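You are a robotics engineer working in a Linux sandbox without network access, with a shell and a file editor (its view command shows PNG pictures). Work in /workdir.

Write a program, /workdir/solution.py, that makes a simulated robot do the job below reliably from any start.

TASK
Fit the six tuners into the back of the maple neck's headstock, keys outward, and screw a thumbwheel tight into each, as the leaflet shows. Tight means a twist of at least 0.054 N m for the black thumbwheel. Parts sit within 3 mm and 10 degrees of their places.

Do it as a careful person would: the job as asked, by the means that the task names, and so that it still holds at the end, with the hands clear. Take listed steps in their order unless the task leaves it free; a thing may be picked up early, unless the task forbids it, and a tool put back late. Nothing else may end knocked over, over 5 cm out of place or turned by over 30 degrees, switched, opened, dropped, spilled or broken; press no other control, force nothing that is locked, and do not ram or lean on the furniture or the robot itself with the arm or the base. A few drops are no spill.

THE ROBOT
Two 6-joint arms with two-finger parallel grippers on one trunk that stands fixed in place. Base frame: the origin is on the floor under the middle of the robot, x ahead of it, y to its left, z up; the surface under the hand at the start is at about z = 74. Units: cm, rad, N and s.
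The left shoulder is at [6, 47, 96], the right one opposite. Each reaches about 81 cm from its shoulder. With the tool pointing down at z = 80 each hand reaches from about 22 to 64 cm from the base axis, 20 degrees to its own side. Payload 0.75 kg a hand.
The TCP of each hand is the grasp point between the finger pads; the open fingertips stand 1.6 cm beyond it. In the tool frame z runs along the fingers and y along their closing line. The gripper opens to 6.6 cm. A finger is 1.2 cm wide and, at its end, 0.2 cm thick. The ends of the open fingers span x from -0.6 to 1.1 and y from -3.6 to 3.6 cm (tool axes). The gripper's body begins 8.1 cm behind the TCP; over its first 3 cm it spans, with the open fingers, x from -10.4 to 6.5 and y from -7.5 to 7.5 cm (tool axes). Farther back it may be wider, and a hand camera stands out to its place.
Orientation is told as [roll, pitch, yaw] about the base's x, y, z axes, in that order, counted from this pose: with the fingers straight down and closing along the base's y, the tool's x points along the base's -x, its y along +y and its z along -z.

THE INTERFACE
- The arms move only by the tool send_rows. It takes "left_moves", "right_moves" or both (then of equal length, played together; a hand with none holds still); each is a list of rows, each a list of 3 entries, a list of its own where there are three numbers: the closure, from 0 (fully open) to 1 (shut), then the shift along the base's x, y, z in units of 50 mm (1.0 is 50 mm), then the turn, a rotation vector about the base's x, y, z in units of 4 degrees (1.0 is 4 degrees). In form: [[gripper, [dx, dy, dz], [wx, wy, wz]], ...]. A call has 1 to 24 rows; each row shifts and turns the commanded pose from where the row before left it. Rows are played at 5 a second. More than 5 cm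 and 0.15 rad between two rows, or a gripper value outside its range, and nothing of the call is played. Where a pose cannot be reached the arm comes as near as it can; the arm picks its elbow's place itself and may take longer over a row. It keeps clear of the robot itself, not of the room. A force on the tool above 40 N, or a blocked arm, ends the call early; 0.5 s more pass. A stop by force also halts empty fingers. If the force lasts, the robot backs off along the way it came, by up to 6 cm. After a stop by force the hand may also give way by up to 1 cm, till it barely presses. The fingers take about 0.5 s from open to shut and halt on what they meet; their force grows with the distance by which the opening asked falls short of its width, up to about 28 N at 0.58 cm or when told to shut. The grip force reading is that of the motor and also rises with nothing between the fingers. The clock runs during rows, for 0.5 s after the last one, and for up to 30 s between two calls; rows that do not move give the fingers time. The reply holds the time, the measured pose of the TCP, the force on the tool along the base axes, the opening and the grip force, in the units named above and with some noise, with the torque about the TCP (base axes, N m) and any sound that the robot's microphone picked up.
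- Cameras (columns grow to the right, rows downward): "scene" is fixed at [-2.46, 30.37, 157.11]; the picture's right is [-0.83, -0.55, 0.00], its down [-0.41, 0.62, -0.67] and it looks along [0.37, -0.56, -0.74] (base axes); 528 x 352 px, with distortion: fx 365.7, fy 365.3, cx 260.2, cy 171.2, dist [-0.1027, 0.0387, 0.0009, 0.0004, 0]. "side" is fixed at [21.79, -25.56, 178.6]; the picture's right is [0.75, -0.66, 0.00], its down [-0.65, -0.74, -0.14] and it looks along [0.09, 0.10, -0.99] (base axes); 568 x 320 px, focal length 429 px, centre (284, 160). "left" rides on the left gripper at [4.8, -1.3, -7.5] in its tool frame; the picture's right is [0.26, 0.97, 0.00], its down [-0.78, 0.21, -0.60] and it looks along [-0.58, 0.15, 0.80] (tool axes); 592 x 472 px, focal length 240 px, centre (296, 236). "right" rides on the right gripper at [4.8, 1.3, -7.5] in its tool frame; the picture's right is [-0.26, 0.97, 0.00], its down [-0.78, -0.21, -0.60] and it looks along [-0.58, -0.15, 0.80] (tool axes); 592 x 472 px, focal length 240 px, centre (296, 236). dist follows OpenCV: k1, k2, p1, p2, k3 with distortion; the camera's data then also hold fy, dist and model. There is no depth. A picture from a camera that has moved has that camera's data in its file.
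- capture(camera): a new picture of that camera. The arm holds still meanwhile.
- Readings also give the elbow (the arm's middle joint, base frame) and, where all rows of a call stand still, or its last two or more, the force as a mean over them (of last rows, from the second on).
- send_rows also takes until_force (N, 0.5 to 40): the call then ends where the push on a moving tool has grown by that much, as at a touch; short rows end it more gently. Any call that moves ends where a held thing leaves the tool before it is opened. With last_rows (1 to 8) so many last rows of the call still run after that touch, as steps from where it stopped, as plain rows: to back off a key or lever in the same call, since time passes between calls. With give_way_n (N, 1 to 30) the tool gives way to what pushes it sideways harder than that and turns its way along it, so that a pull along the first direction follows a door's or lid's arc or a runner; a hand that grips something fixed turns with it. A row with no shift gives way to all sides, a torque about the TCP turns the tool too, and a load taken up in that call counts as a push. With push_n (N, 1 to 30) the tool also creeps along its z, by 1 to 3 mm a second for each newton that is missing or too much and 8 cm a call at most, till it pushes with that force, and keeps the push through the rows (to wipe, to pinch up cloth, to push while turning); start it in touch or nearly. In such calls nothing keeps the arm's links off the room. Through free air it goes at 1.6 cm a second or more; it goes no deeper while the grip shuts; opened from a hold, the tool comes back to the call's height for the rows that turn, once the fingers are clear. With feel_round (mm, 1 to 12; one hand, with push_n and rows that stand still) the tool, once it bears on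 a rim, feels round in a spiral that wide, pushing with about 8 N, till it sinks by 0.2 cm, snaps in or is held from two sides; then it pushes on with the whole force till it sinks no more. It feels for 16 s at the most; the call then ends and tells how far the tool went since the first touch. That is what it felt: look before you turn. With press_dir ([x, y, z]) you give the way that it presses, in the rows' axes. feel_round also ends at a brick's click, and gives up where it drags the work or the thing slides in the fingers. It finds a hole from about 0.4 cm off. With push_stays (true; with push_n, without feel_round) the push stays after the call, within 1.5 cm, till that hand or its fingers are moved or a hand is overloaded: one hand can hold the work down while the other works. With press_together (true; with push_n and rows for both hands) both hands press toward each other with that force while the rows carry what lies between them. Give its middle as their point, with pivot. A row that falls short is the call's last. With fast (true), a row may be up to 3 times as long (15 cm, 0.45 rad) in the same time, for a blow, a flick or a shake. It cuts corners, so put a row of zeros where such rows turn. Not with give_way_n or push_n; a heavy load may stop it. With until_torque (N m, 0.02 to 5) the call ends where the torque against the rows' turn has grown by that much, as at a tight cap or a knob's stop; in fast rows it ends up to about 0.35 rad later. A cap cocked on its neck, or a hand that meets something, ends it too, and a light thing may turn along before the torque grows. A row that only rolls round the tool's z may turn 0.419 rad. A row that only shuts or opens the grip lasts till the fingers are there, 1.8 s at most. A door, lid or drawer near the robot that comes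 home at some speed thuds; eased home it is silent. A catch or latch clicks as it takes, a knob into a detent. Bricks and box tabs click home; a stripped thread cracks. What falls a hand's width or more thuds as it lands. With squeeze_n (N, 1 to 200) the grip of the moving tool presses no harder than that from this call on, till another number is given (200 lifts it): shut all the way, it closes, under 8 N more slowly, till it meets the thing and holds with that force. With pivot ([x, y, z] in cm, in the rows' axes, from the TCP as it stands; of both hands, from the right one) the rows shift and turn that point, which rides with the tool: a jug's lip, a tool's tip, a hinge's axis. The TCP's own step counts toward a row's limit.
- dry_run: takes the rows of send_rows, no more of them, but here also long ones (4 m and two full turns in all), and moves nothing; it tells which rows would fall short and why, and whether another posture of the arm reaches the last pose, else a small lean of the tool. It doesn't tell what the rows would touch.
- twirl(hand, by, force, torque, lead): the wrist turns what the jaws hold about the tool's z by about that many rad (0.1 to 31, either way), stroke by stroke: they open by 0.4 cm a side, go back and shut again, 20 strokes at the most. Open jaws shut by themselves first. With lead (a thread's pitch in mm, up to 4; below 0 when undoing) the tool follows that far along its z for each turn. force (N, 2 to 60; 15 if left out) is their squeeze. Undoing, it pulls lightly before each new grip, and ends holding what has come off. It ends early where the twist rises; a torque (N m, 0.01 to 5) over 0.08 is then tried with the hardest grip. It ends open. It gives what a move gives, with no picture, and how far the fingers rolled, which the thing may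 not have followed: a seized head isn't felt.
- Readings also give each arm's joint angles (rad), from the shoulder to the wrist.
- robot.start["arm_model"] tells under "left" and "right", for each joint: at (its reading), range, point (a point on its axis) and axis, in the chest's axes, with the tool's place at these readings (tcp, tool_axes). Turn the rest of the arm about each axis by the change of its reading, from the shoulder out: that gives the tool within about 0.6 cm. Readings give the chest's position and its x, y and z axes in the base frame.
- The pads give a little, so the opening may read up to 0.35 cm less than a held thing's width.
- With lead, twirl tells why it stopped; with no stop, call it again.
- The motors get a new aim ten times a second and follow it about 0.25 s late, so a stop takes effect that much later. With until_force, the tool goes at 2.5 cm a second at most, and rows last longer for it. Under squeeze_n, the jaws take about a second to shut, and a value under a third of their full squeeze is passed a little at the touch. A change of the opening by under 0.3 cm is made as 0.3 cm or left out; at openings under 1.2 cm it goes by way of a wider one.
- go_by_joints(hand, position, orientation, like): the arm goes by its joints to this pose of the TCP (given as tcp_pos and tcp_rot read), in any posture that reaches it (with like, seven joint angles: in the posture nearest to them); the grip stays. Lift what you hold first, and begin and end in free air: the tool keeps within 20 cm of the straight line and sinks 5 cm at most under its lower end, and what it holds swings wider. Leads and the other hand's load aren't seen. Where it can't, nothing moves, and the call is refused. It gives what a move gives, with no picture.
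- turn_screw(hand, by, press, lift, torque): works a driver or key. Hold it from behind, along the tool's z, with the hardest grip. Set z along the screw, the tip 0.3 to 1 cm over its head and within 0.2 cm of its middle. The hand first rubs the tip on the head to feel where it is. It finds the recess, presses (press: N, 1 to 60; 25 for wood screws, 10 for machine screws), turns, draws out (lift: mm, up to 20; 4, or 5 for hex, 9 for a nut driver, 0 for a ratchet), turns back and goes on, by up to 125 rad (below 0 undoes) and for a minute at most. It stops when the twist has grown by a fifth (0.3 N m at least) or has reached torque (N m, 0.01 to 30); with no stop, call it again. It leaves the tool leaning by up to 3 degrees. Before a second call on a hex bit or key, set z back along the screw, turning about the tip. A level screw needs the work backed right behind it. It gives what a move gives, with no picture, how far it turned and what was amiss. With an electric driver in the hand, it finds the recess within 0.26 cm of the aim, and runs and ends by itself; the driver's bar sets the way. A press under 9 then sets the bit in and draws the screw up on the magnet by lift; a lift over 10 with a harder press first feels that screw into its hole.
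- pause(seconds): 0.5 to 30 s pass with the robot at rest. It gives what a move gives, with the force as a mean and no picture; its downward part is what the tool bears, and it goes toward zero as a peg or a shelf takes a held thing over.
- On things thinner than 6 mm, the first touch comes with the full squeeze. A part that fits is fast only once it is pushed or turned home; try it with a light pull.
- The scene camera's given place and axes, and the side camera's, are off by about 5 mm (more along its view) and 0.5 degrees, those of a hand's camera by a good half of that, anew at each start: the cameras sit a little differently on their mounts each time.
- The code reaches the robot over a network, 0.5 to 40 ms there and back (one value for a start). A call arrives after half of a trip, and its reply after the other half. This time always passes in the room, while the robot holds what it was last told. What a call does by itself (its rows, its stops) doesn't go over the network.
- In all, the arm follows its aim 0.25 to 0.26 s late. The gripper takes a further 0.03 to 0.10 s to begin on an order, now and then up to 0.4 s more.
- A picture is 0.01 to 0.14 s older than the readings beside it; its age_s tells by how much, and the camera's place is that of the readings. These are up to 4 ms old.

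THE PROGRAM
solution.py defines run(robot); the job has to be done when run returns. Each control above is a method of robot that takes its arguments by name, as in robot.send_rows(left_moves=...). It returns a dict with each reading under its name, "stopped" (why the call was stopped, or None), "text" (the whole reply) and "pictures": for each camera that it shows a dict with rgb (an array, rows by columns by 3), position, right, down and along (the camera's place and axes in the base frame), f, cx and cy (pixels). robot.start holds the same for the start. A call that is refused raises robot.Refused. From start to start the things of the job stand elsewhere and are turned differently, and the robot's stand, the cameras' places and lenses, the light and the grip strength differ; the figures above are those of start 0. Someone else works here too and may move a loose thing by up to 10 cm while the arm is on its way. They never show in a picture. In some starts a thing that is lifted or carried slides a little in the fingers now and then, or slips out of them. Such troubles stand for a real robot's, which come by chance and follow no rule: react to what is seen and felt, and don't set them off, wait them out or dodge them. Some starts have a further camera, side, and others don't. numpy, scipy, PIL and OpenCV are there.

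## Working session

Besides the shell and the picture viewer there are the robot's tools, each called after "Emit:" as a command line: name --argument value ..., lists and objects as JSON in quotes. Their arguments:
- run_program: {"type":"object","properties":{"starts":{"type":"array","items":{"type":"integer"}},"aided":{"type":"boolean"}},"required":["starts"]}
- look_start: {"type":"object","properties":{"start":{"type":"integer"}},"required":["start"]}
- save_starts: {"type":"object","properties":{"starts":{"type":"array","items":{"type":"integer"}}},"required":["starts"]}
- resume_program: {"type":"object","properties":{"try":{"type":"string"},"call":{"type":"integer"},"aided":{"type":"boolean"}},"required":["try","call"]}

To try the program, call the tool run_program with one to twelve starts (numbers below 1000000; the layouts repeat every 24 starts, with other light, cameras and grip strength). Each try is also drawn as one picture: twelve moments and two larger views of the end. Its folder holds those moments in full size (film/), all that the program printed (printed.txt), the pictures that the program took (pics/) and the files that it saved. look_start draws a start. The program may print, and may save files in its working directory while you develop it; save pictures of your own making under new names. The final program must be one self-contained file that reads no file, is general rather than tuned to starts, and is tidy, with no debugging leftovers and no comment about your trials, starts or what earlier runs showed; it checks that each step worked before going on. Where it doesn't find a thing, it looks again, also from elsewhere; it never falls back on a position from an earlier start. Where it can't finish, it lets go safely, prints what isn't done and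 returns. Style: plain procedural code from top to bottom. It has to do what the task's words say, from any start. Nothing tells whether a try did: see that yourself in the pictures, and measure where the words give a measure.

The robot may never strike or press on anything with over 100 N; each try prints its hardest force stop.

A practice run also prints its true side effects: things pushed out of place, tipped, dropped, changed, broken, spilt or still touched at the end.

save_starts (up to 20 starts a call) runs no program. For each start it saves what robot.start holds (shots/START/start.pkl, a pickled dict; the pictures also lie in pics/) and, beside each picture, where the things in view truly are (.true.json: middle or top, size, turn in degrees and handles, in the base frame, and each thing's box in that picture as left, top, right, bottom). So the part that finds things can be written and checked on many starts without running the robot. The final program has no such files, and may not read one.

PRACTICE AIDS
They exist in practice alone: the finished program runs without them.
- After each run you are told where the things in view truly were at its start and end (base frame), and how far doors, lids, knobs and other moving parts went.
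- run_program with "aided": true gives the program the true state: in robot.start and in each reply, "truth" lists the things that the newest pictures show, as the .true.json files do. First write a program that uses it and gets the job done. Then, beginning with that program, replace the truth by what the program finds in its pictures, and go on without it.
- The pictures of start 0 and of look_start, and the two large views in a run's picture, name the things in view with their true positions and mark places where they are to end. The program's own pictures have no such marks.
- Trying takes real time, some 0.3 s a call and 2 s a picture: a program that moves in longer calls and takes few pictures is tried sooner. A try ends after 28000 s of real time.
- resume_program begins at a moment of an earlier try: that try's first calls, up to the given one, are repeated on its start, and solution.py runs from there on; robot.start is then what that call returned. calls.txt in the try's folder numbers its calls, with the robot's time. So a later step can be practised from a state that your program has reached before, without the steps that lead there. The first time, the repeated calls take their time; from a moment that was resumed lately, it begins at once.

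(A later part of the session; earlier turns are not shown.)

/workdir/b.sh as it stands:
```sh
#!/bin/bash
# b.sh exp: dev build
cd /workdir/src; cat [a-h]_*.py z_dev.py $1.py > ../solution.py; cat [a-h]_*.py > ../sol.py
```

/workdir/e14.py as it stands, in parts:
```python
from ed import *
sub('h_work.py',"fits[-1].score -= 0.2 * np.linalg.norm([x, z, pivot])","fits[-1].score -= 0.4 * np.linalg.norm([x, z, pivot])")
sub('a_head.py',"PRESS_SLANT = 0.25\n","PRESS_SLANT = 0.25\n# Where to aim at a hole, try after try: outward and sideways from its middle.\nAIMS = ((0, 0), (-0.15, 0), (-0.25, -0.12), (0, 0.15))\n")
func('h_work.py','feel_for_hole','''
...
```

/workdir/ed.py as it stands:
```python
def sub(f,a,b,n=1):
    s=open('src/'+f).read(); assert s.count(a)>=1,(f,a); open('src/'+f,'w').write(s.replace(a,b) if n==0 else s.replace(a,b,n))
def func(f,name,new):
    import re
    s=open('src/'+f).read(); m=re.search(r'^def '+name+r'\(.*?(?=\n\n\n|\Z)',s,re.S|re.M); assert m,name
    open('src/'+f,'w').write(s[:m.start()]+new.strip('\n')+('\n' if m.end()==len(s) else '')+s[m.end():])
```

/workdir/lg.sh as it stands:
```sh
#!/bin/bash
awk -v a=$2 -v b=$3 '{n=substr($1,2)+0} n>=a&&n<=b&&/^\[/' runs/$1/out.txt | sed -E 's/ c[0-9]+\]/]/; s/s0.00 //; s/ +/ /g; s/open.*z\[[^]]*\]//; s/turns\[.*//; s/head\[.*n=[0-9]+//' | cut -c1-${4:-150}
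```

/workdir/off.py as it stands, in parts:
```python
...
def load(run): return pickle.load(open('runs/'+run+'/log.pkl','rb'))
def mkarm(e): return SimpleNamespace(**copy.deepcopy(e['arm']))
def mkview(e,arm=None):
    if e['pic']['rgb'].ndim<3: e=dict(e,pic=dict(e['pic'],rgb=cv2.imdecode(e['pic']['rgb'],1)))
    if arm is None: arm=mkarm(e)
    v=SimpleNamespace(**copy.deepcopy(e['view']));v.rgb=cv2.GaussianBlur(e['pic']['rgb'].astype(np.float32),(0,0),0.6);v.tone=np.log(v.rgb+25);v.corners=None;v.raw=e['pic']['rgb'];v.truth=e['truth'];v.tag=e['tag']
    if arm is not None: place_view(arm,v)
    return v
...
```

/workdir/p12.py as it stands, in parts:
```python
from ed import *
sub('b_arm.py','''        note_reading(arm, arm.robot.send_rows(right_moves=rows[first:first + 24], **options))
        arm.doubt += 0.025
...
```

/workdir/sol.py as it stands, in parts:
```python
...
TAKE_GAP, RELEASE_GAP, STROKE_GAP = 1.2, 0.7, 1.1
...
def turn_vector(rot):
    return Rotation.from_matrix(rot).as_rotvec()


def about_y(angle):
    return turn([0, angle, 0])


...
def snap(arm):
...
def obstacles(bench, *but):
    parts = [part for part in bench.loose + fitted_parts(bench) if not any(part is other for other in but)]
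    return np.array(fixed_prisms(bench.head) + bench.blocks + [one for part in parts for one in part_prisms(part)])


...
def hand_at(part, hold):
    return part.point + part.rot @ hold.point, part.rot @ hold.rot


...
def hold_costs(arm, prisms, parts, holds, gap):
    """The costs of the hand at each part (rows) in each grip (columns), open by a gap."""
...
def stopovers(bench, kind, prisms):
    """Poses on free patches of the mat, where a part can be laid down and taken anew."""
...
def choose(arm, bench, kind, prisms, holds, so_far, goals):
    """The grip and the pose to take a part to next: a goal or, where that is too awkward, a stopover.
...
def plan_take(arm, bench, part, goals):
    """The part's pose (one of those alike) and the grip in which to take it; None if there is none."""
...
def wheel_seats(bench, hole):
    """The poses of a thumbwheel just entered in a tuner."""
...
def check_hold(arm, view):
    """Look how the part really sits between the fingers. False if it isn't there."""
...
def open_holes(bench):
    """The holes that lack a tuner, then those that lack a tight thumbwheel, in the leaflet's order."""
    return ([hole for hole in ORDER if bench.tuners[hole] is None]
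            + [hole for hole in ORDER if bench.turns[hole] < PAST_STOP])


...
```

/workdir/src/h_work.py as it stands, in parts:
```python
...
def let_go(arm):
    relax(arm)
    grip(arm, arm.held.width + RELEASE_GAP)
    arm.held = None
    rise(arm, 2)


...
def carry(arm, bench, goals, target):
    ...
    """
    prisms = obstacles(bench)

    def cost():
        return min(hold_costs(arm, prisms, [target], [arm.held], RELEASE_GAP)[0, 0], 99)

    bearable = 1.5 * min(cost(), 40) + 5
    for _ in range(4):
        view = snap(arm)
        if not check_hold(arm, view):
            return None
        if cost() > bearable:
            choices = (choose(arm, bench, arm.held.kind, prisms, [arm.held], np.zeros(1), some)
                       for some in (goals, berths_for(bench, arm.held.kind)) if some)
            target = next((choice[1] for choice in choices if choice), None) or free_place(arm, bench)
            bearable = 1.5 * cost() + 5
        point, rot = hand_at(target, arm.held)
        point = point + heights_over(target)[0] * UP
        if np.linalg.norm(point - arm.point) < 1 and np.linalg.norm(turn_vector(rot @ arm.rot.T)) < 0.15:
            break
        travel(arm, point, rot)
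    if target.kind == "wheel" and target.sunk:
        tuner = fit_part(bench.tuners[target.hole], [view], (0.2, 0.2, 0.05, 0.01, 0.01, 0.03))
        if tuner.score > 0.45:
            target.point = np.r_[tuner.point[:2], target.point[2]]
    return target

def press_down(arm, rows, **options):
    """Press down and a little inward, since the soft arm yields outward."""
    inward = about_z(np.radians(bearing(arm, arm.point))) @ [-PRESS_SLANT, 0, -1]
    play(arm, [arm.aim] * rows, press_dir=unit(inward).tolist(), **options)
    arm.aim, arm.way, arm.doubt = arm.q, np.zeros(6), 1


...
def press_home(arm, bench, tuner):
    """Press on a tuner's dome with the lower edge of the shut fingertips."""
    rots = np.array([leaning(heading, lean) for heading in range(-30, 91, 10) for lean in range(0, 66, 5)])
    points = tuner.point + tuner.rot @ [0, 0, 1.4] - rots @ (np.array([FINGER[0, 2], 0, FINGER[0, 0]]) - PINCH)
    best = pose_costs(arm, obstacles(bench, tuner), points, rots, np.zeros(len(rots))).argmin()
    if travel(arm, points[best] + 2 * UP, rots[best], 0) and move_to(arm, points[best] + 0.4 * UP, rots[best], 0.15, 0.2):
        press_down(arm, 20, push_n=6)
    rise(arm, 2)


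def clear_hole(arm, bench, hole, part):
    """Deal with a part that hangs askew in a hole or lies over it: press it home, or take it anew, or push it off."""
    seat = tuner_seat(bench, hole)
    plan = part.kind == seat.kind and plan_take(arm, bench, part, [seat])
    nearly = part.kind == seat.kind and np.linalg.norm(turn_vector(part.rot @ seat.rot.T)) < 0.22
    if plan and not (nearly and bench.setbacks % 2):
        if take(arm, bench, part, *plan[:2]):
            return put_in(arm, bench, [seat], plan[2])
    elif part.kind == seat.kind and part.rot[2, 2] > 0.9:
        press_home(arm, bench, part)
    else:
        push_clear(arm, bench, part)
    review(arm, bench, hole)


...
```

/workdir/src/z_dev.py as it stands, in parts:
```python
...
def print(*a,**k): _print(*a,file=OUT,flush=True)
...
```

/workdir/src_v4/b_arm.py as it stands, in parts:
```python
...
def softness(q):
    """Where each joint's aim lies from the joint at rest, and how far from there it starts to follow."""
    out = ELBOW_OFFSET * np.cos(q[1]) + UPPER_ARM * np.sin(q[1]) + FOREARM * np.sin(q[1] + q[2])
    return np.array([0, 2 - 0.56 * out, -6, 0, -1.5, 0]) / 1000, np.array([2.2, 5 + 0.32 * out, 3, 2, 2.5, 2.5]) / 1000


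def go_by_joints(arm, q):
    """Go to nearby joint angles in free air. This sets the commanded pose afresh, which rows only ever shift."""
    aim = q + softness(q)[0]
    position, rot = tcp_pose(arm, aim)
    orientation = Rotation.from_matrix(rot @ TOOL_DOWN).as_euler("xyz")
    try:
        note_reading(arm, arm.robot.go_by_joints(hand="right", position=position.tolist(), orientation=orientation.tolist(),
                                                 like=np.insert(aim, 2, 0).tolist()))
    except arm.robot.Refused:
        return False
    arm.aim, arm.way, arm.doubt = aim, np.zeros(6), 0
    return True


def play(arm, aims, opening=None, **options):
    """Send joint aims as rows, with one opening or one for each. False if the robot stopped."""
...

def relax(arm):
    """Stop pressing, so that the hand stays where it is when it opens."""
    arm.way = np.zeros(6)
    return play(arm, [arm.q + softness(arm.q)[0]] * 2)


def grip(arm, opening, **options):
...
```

Emit:
resume_program --try "033_start103" --call 75 --aided true

```text
start 103: the program ran to its end; ended at 126 s after 3 calls; force stops 0; side effects: none; picture: runs/036_start103/film.png
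truly, at the start (base frame, cm): treble side tuner middle [52.3, -0.4, 76.6], turned -85.0 degrees; treble side tuner middle [52.8, -5.9, 76.6], turned -85.0 degrees; treble side tuner middle [53.2, -11.4, 76.6], turned -85.0 degrees; bass side tuner middle [47.0, 7.6, 75.3], turned -51.0 degrees; bass side tuner middle [45.5, -6.5, 76.6], turned -85.0 degrees; bass side tuner middle [45.9, -12.0, 76.6], turned -85.0 degrees; black thumbwheel middle [39.1, -24.0, 74.8], turned 156.0 degrees; black thumbwheel middle [39.1, -7.2, 74.8], turned 77.0 degrees; black thumbwheel middle [49.9, -39.1, 74.8], turned -148.0 degrees; black thumbwheel middle [57.1, -25.5, 74.8], turned 150.0 degrees; black thumbwheel middle [51.6, -33.9, 75.5], turned 13.0 degrees; black thumbwheel middle [55.9, -18.6, 74.8], turned 17.0 degrees; tuner block middle [49.1, -6.4, 75.6], turned -85.0 degrees; thumbwheel block middle [48.3, -27.0, 74.8], turned -90.0 degrees; red tape gun middle [55.7, 19.4, 76.9], turned 2.0 degrees; maple guitar neck middle [64.3, -29.2, 77.6], turned -90.0 degrees
truly, at the end (base frame, cm): treble side tuner middle [52.3, -0.4, 76.6], turned -85.0 degrees; treble side tuner middle [52.8, -5.9, 76.6], turned -85.0 degrees; treble side tuner middle [68.3, -0.7, 78.0], turned -93.0 degrees; bass side tuner middle [47.0, 7.6, 75.3], turned -51.0 degrees; bass side tuner middle [45.5, -6.5, 76.6], turned -85.0 degrees; bass side tuner middle [45.9, -12.0, 76.6], turned -85.0 degrees; black thumbwheel middle [39.1, -24.0, 74.8], turned 156.0 degrees; black thumbwheel middle [39.1, -7.2, 74.8], turned 77.0 degrees; black thumbwheel middle [49.9, -39.1, 74.8], turned -148.0 degrees; black thumbwheel middle [57.1, -25.5, 74.8], turned 150.0 degrees; black thumbwheel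 middle [51.6, -33.9, 75.5], turned 13.0 degrees; black thumbwheel middle [55.9, -18.6, 74.8], turned 17.0 degrees; tuner leaflet middle [81.3, -12.2, 87.3], turned -90.0 degrees; tuner block middle [49.1, -6.4, 75.6], turned -85.0 degrees; red tape gun middle [55.7, 19.4, 76.9], turned 2.0 degrees; maple guitar neck middle [64.2, -29.3, 77.6], turned -90.0 degrees
truly, parts that move: brown carton right bottom flap turns from 90 (shut) to 0 (open) degrees: -0 at the start, -0 to -0 on the way, -0 at the end; brown carton back bottom flap turns from 90 (shut) to 0 (open) degrees: 0 at the start, 0 to 0 on the way, 0 at the end
```

```bash
cd /workdir; grep -v "^left\|^right\|^chest" runs/036*/out.txt
```

```text
start 122.2 [0. 0. 0.] [6.77 3.76 9.2 ] chest axes: [[1.0, 0.0, 0.0001], [0.0, 1.0, -0.0002], [-0.0001, 0.0002, 1.0]]  |true[-0.1  -0.09  0.16] y-93 t1
True
joints 123.3 [0.03 0.03 0.03] [ 3.56  2.69 -5.9 ] chest axes: [[1.0, 0.0, 0.0], [0.0, 1.0, 0.0], [0.0, 0.0, 1.0]]  |true[-0.11 -0.13  0.12] y-94 t1
time: 123.3
open 124.4 [0.   0.05 0.  ] [ 1.77  1.67 -6.1 ] chest axes: [[1.0, 0.0, 0.0], [0.0, 1.0, 0.0], [0.0, 0.0, 1.0]]  |true[-0.07 -0.13  0.06] y-93 t0
rise 126.2 [-0.11 -0.11  1.61] [ 5.29  3.64 -9.  ] chest axes: [[1.0, 0.0, 0.0], [0.0, 1.0, 0.0], [0.0, 0.0, 1.0]] 
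```

```bash
cd /workdir; cat > e15.py <<'E'
from ed import *
sub('b_arm.py',"            arm.aim, arm.way, arm.doubt = arm.q, np.zeros(6), 1\n","            arm.aim, arm.way, arm.doubt = arm.q + softness(arm.q)[0], np.zeros(6), 1\n")
func('b_arm.py','relax','''
def relax(arm):
    """Stop pressing, so that the hand stays where it is when it opens."""
    arm.way = np.zeros(6)
    return go_by_joints(arm, arm.q) or play(arm, [arm.q + softness(arm.q)[0]] * 2)
''')
sub('b_arm.py','"""Go to nearby joint angles in free air. This sets','"""Go to nearby joint angles. This sets')
sub('h_work.py',"    arm.aim, arm.way, arm.doubt = arm.q, np.zeros(6), 1\n","    relax(arm)\n")
sub('h_work.py',"press_down(arm, 20, push_n=6)","press_down(arm, 15, push_n=4)")
E
python3 e15.py; python3 t42.py 034_start98 112 126; grep -h "take: False" runs/03[13]*/out.txt | cut -c1-120; grep -h "take: True" runs/03[13]*/out.txt | awk '{print $6}' | sort | uniq -c
```

```text
112 take [54.2   0.24 81.49] dq  lead [  1.   1.   5. -23.  -2.  20.] o 3.58 [54.9, 0.3, 76.6] -80.0 0
114 take [53.98  0.3  79.6 ] dq [   4.   36.    3. -198.  -22.  198.] lead [  1.   2.  -2.  18.  -2. -19.] o 3.58 [54.9, 0.3, 76.6] -80.0 0
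115 take [53.89  0.24 78.18] dq [  -0.   27.   -1. -134.  -15.  133.] lead [ -2.   1. -10.  30.   2. -29.] o 3.58 [54.9, 0.3, 76.6] -80.0 0
116 take [53.88  0.26 78.19] dq [ -1.  -0.  -2.  35.  -0. -28.] lead [ -3.   1. -12.   1.   1.  -1.] o 3.58 [54.9, 0.3, 76.6] -80.0 0
117 take [53.96  0.3  78.31] dq [ -1.  -0.  -3.  12.  -0. -14.] lead [ -4.   1. -12. -18.  -0.  13.] o 3.58 [54.9, 0.3, 76.6] -80.0 0
118 take [54.12  0.2  78.35] dq [ -2.   0.  -2.   8.   2. -12.] lead [ -3.   1.  -9. -31.  -5.  25.] o 3.58 [54.9, 0.3, 76.6] -80.0 0
119 take [54.16  0.23 78.45] dq [ -0.  -1.   1. -39.  -3.  29.] lead [ 1.  2. -5.  5. -3. -4.] o 3.58 [54.9, 0.3, 76.6] -80.0 0
120 take [54.01  0.37 78.41] dq [  2.   0.  -1.  39.  -1. -34.] lead [ -1.   1.  -1. -29.  -5.  29.] o 3.58 [54.9, 0.3, 76.6] -80.0 0
121 take [54.23  0.27 78.49] dq [ -5.   0.  -2.  13.  -7. -18.] lead [  0.   1.   2. -48.   1.  47.] o 3.58 [54.9, 0.3, 76.6] -80.0 0
122 take [54.16  0.3  78.52] dq [  5.  -1.   4. -96.   8. 103.] lead [  2.   2.   0.  48.   5. -49.] o 3.58 [54.9, 0.3, 76.6] -80.0 0
123 take [54.11  0.3  78.45] dq [ 1.  1.  0.  7.  1. -4.] lead [ -3.   1.   5.  46.  -7. -45.] o 3.58 [54.9, 0.3, 76.6] -80.0 0
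124 take [54.21  0.3  78.97] dq [ -4. -10.   4.  15.  -9. -17.] lead [  1.  11.   0.  31.   2. -28.] o 0.0 [54.6, 0.3, 76.6] -85.0 0
125 take [54.17  0.28 78.92] dq [  0.  -0.   3. -27.  -2.  33.] lead [  1.  12.  -3.  58.   4. -62.] o 3.6 [54.6, 0.3, 76.6] -85.0 0
126 take [54.16  0.35 80.87] dq [   0.  -39.    0.  280.   22. -285.] lead [  1.  -3.   9. -47.  -0.  49.] o 3.6 [54.6, 0.3, 76.6] -85.0 0
[332 599s c0] take: False w1.8 h-51 l37 s1 open2.99 
[106 171s c0] take: False w2.38 h37 l36 s3 open3.6 
[1076 2241s c0] take: False w1.8 h0 l35 s0 open3.0 
[459 851s c0] take: False w1.8 h127 l30 s3 open2.98 
[151 251s c0] take: False w2.38 h27 l46 s2 open3.12 
[1057 2040s c0] take: False w1.8 h-30 l17 s0 open2.98 
[317 628s c0] take: False w0.5 h-26 l17 s1 open1.71 
[627 1269s c0] take: False w1.8 h-9 l19 s1 open3.14 
[58 96s c0] take: False w2.38 h22 l41 s2 open3.11 
      9 w0.5
      8 w0.68
      2 w0.92
    109 w1.8
     15 w1.85
     61 w2.24
     12 w2.38
     13 w4.8
      1 w5.15
```

```bash
cd /workdir; ./lg.sh 033_start100 395 540 170 | grep -v "MARK\|plan_strokes"; echo;  ./lg.sh 033_start116 385 420 170 | grep -v "MARK\|plan_strokes"
```

```text
[401 729s] review: 2  t*[57.12 -0.81 78.53] y-93 t2 s0.53 |true[0.02 0.01 0.02] y-94 t0
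[451 835s] review: 2  t*[56.89 -0.76 78.61] y-92 t2 s0.50 |true[-0.02 0.03 0.01] y-93 t0
[457 848s] inspect: w[ 28.79 -27.37 74.89] y2 t3 s0.92 |true[ 0.23 -0.1 -0.09] y-49 t0 n=5
[459 851s] still_there: False 0.02
[459 851s] take: False w1.8 h127 l30 s3 open2.98 
[466 864s] inspect: None n=4
[503 907s] survey: [[39.8, -2.9, 77.2], [38.1, -27.6, 75.6]]
[509 922s] inspect: w[ 33.85 -29.57 75.57] y-0 t2 s0.86 |true[ 0.18 -0.1 0.03] y-123 t3 n=5
[518 934s] take: True w1.8 h-2 l27 s-1 open1.76 w[ 33.89 -29.59 77.01] y180 t2 |true[ 0.23 -0.09 -0.01] y-123 t6
[519 934s] check_hold: True  w[ 33.9 -29.6 77.01] y180 t3 |true[ 0.22 -0.08 -0.01] y-123 t6
[522 941s] check_hold: True  w[56.97 -4.86 81.64] y-140 t0 |true[0.15 0.18 0.06] y-83 t3
[522 941s] carry: w*[56.91 -4.87 80.3 ] y-140 t0 hole1 h41 l24 s0
[524 944s] insert: True off[-0.06 -0.05 -0.03] w[56.85 -4.92 80.27] y-140 t0 |true[0.07 0.15 0.13] y-85 t1
[533 955s] review: 1  t*[56.85 -4.83 78.66] y-92 t0 s0.60 |true[ 0.12 0.1 -0.05] y-92 t0

[389 686s] inspect: w[ 47.17 -41.5 74.84] y-0 t1 s0.94 |true[-0.15 -0.01 -0.04] y100 t0 n=6
[398 700s] take: True w1.8 h-50 l36 s0 open1.85 w[ 47.33 -41.48 76.35] y130 t1 |true[-0.11 -0.03 -0.05] y101 t12
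[399 700s] check_hold: True  w[ 47.56 -41.74 76.28] y130 t18 |true[-0.34 0.24 0.02] y102 t12
[402 710s] check_hold: True  w[ 46. -23.11 76.17] y-76 t48 |true[0.12 0.01 0.43] y-120 t65
[402 710s] carry: w[ 45.83 -23.33 74.66] y-75 t49 h-75 l31 flip s-0
[407 717s] lay_down: w[ 45.79 -23.3 74.37] y-75 t49 s1.00 |true[ 0.23 -0.31 0.33] y-111 t48
[414 732s] inspect: w[ 40.25 -39.59 74.79] y-2 t2 s0.94 |true[-0.13 -0.02 0.01] y106 t0 n=6
```

```bash
cd /workdir; ./lg.sh 033_start100 1075 1240 150 | grep -v "MARK\|plan_strokes\|review"; ./lg.sh 033_start100 760 860 150 | grep -v "MARK\|plan_strokes\|review"
```

```text
[1129 2216s] inspect: w[ 31.4 -21.2 74.94] y179 t178 s0.88 |true[ 0.12 -0.18 -0.14] y6 t180 n=1
[1139 2232s] take: True w1.8 h-52 l44 s-2 open1.76 w[ 31.38 -21.07 76.28] y129 t178 |true[ 0.14 -0.11 -0.08] y6 t179
[1140 2232s] check_hold: True  w[ 31.39 -21.03 76.2 ] y129 t176 |true[ 0.14 -0.14 0. ] y6 t179
[1142 2236s] check_hold: True  w[ 30.91 -15.3 76.28] y130 t175 |true[ 0.01 -0.18 -0.08] y6 t179
[1142 2236s] carry: w[ 30.86 -15.52 74.86] y129 t176 h-52 l43 s-1
[1148 2244s] lay_down: w[ 30.99 -15.37 74.84] y130 t176 s1.00 |true[ 0.04 -0.11 -0.04] y6 t180
[1155 2259s] inspect: w[ 30.92 -15.37 75. ] y179 t178 s0.88 |true[ 0.11 -0.11 -0.2 ] y6 t180 n=1
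[1168 2280s] take: True w1.8 h132 l44 s2 open1.78 w[ 31.12 -15.38 76.25] y-50 t178 |true[ 0.1 -0.1 -0.15] y4 t180
[1169 2280s] check_hold: True  w[ 31.09 -15.43 76.16] y-50 t177 |true[ 0.13 -0.05 -0.06] y4 t180
[1169 2280s] carry: w[ 30.86 -15.52 74.84] y-50 t177 h132 l44 s2
[1174 2287s] lay_down: w[ 31.07 -15.51 74.88] y-50 t178 s1.00 |true[ 0.36 -0.07 -0.08] y4 t180
[1182 2302s] inspect: w[ 31.34 -15.43 74.98] y178 t178 s0.86 |true[ 0.08 -0.15 -0.18] y4 t180 n=1
[1191 2321s] take: True w1.8 h-63 l55 s-2 open1.78 w[ 31.4 -15.41 76.3 ] y118 t178 |true[ 0.12 -0.06 -0.2 ] y5 t180
[1192 2321s] check_hold: True  w[ 31.43 -15.4 76.19] y118 t176 |true[ 0.1 -0.18 -0.09] y5 t180
[1196 2333s] check_hold: True  w[ 31.04 -39.31 76.37] y-87 t92 |true[ 0.28 -0.07 0.03] y-165 t86
[1196 2333s] carry: w[ 30.86 -39.52 74.93] y105 t90 h-75 l39 flip s-0
[1202 2341s] lay_down: w[ 30.96 -39.57 74.83] y-162 t90 s1.00 |true[ 0.26 -0.11 0.07] y-166 t90
[1209 2356s] inspect: w[ 30.94 -39.6 74.93] y-76 t93 s0.83 |true[ 0.28 -0.08 -0.03] y-166 t90 n=1
[1220 2375s] take: True w1.8 h105 l38 flip s0 open1.78 w[ 31.26 -39.66 76.24] y-73 t93 |true[ 0.26 -0.12 -0.04] y-166 t90
[1221 2375s] check_hold: True  w[ 31.29 -39.62 76.18] y101 t87 |true[ 0.23 -0.16 0.02] y-166 t90
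[1224 2384s] check_hold: True  w[51.61 -8.73 81.38] y-80 t5 |true[0.21 0.05 0.02] y47 t4
[1224 2384s] carry: w*[51.55 -8.46 80.3 ] y-80 t0 hole3 h101 l49 s1
[1227 2388s] insert: True off[0.05 0.22 0.02] w[51.6 -8.24 80.32] y-80 t0 |true[0.13 0.06 0.08] y47 t5
[774 1483s] stroke: FAILED
[829 1594s] inspect: w[ 45.72 -42.61 74.66] y-1 t2 s0.90 |true[0.3 0.03 0.14] y51 t0 n=3
[839 1608s] take: True w1.8 h61 l23 s1 open1.78 w[ 45.65 -42.66 75.91] y-120 t2 |true[0.37 0.09 0.19] y52 t1
[840 1608s] check_hold: True  w[ 45.68 -42.67 75.93] y-120 t2 |true[0.34 0.09 0.17] y52 t1
[843 1614s] check_hold: True  w[51.57 -0.56 81.61] y-139 t1 |true[0.05 0.09 0.09] y38 t2
[843 1614s] carry: w*[51.59 -0.56 80.3 ] y-140 t0 hole5 h41 l25 s0
[846 1618s] insert: True off[ 0.15 0. -0.09] w[51.74 -0.56 80.21] y-140 t0 |true[-0.02 0.09 0.09] y38 t2
```

```bash
cd /workdir; ./b.sh x3; cat > t81.py <<'E'
from off import *
L=load('033_start100')
for n in (1140,1169):
    i=[k for k,e in enumerate(L) if e['kind']=='pic' and e['n']==n][0];e=L[i]
    arm=mkarm(e);bench=e['bench'];view=mkview(e,arm);prisms=obstacles(bench)
    hole=open_holes(bench)[0];goals=wheel_seats(bench,hole)
    for k in range(2):
        r=choose(arm,bench,'wheel',prisms,[arm.held],np.zeros(1),goals);print(n,arm.held.point,arm.held.rot[:,2],arm.held.rot[:,1],r and (r[1].point,r[2]))
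        st=stopovers(bench,'wheel',prisms);c=hold_costs(arm,prisms,st,[arm.held],RELEASE_GAP);print(len(st),np.sort(c.ravel())[:5])
        check_hold(arm,view)
    e=[x for x in L[:i] if x['kind']=='pic'][-1];bench=e['bench'];arm=mkarm(e)
    p=[p for p in bench.loose][0];r=plan_take(arm,bench,p,goals);print('plan',r and (r[1].point,r[1].rot[:,2],r[2].point,r[2].rot[2],r[3]))
E
python3 t81.py
```

```text
1140 [-0.029  0.     0.015] [-0.707  0.     0.707] [0. 1. 0.] (array([ 30.864, -39.523,  74.93 ]), np.float64(11.575131256736121))
240 [3.003 3.013 3.032 3.072 3.073]
1140 [-0.054 -0.026 -0.056] [-0.64   0.005  0.769] [ 0.001  1.    -0.006] None
240 [inf inf inf inf inf]
plan (array([-0.035,  0.   ,  0.005]), array([-0.707,  0.   ,  0.707]), array([ 30.864, -39.523,  74.93 ]), array([1., 0., 0.]), np.float64(14.492534794315494))
1169 [ 0.051  0.    -0.032] [-0.707  0.     0.707] [0. 1. 0.] (array([ 30.864, -39.523,  74.93 ]), np.float64(11.344212776619845))
240 [2.776 2.786 2.804 2.845 2.845]
1169 [ 0.024 -0.055 -0.127] [-0.661  0.009  0.75 ] [-0.006  1.    -0.017] None
240 [inf inf inf inf inf]
plan (array([-0.035,  0.   ,  0.005]), array([-0.707,  0.   ,  0.707]), array([ 30.864, -39.523,  74.93 ]), array([1., 0., 0.]), np.float64(14.095747648675804))
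```

```bash
cd /workdir; cat > e16.py <<'E'
from ed import *
sub('h_work.py','''        view = snap(arm)
        if not check_hold(arm, view):
            return None
''','''        view, planned = snap(arm), hand_at(target, arm.held)[1]
        if not check_hold(arm, view):
            return None
        if not target.sunk and angle_between(hand_at(target, arm.held)[1], planned) < 0.2:
            target.rot = planned @ arm.held.rot.T
''')
sub('a_head.py','def about_y(','''def angle_between(rot, other):
    return np.linalg.norm(turn_vector(rot @ other.T))


def about_y(''')
sub('h_work.py',"np.linalg.norm(turn_vector(rot @ arm.rot.T)) < 0.15","angle_between(rot, arm.rot) < 0.15")
sub('h_work.py',"np.linalg.norm(turn_vector(part.rot @ seat.rot.T)) < 0.22","angle_between(part.rot, seat.rot) < 0.22")
E
python3 e16.py; ./b.sh x3; python3 -c "import sol, solution"
```

```text
Traceback (most recent call last):
  File "/workdir/e16.py", line 11, in <module>
    sub('a_head.py','def about_y(','''def angle_between(rot, other):
    ~~~^^^^^^^^^^^^^^^^^^^^^^^^^^^^^^^^^^^^^^^^^^^^^^^^^^^^^^^^^^^^^
        return np.linalg.norm(turn_vector(rot @ other.T))
        ^^^^^^^^^^^^^^^^^^^^^^^^^^^^^^^^^^^^^^^^^^^^^^^^^
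    
    
    
    
    def about_y(''')
    ^^^^^^^^^^^^^^^^
  File "/workdir/ed.py", line 2, in sub
    s=open('src/'+f).read(); assert s.count(a)>=1,(f,a); open('src/'+f,'w').write(s.replace(a,b) if n==0 else s.replace(a,b,n))
                                    ^^^^^^^^^^^^^
AssertionError: ('a_head.py', 'def about_y(')
```

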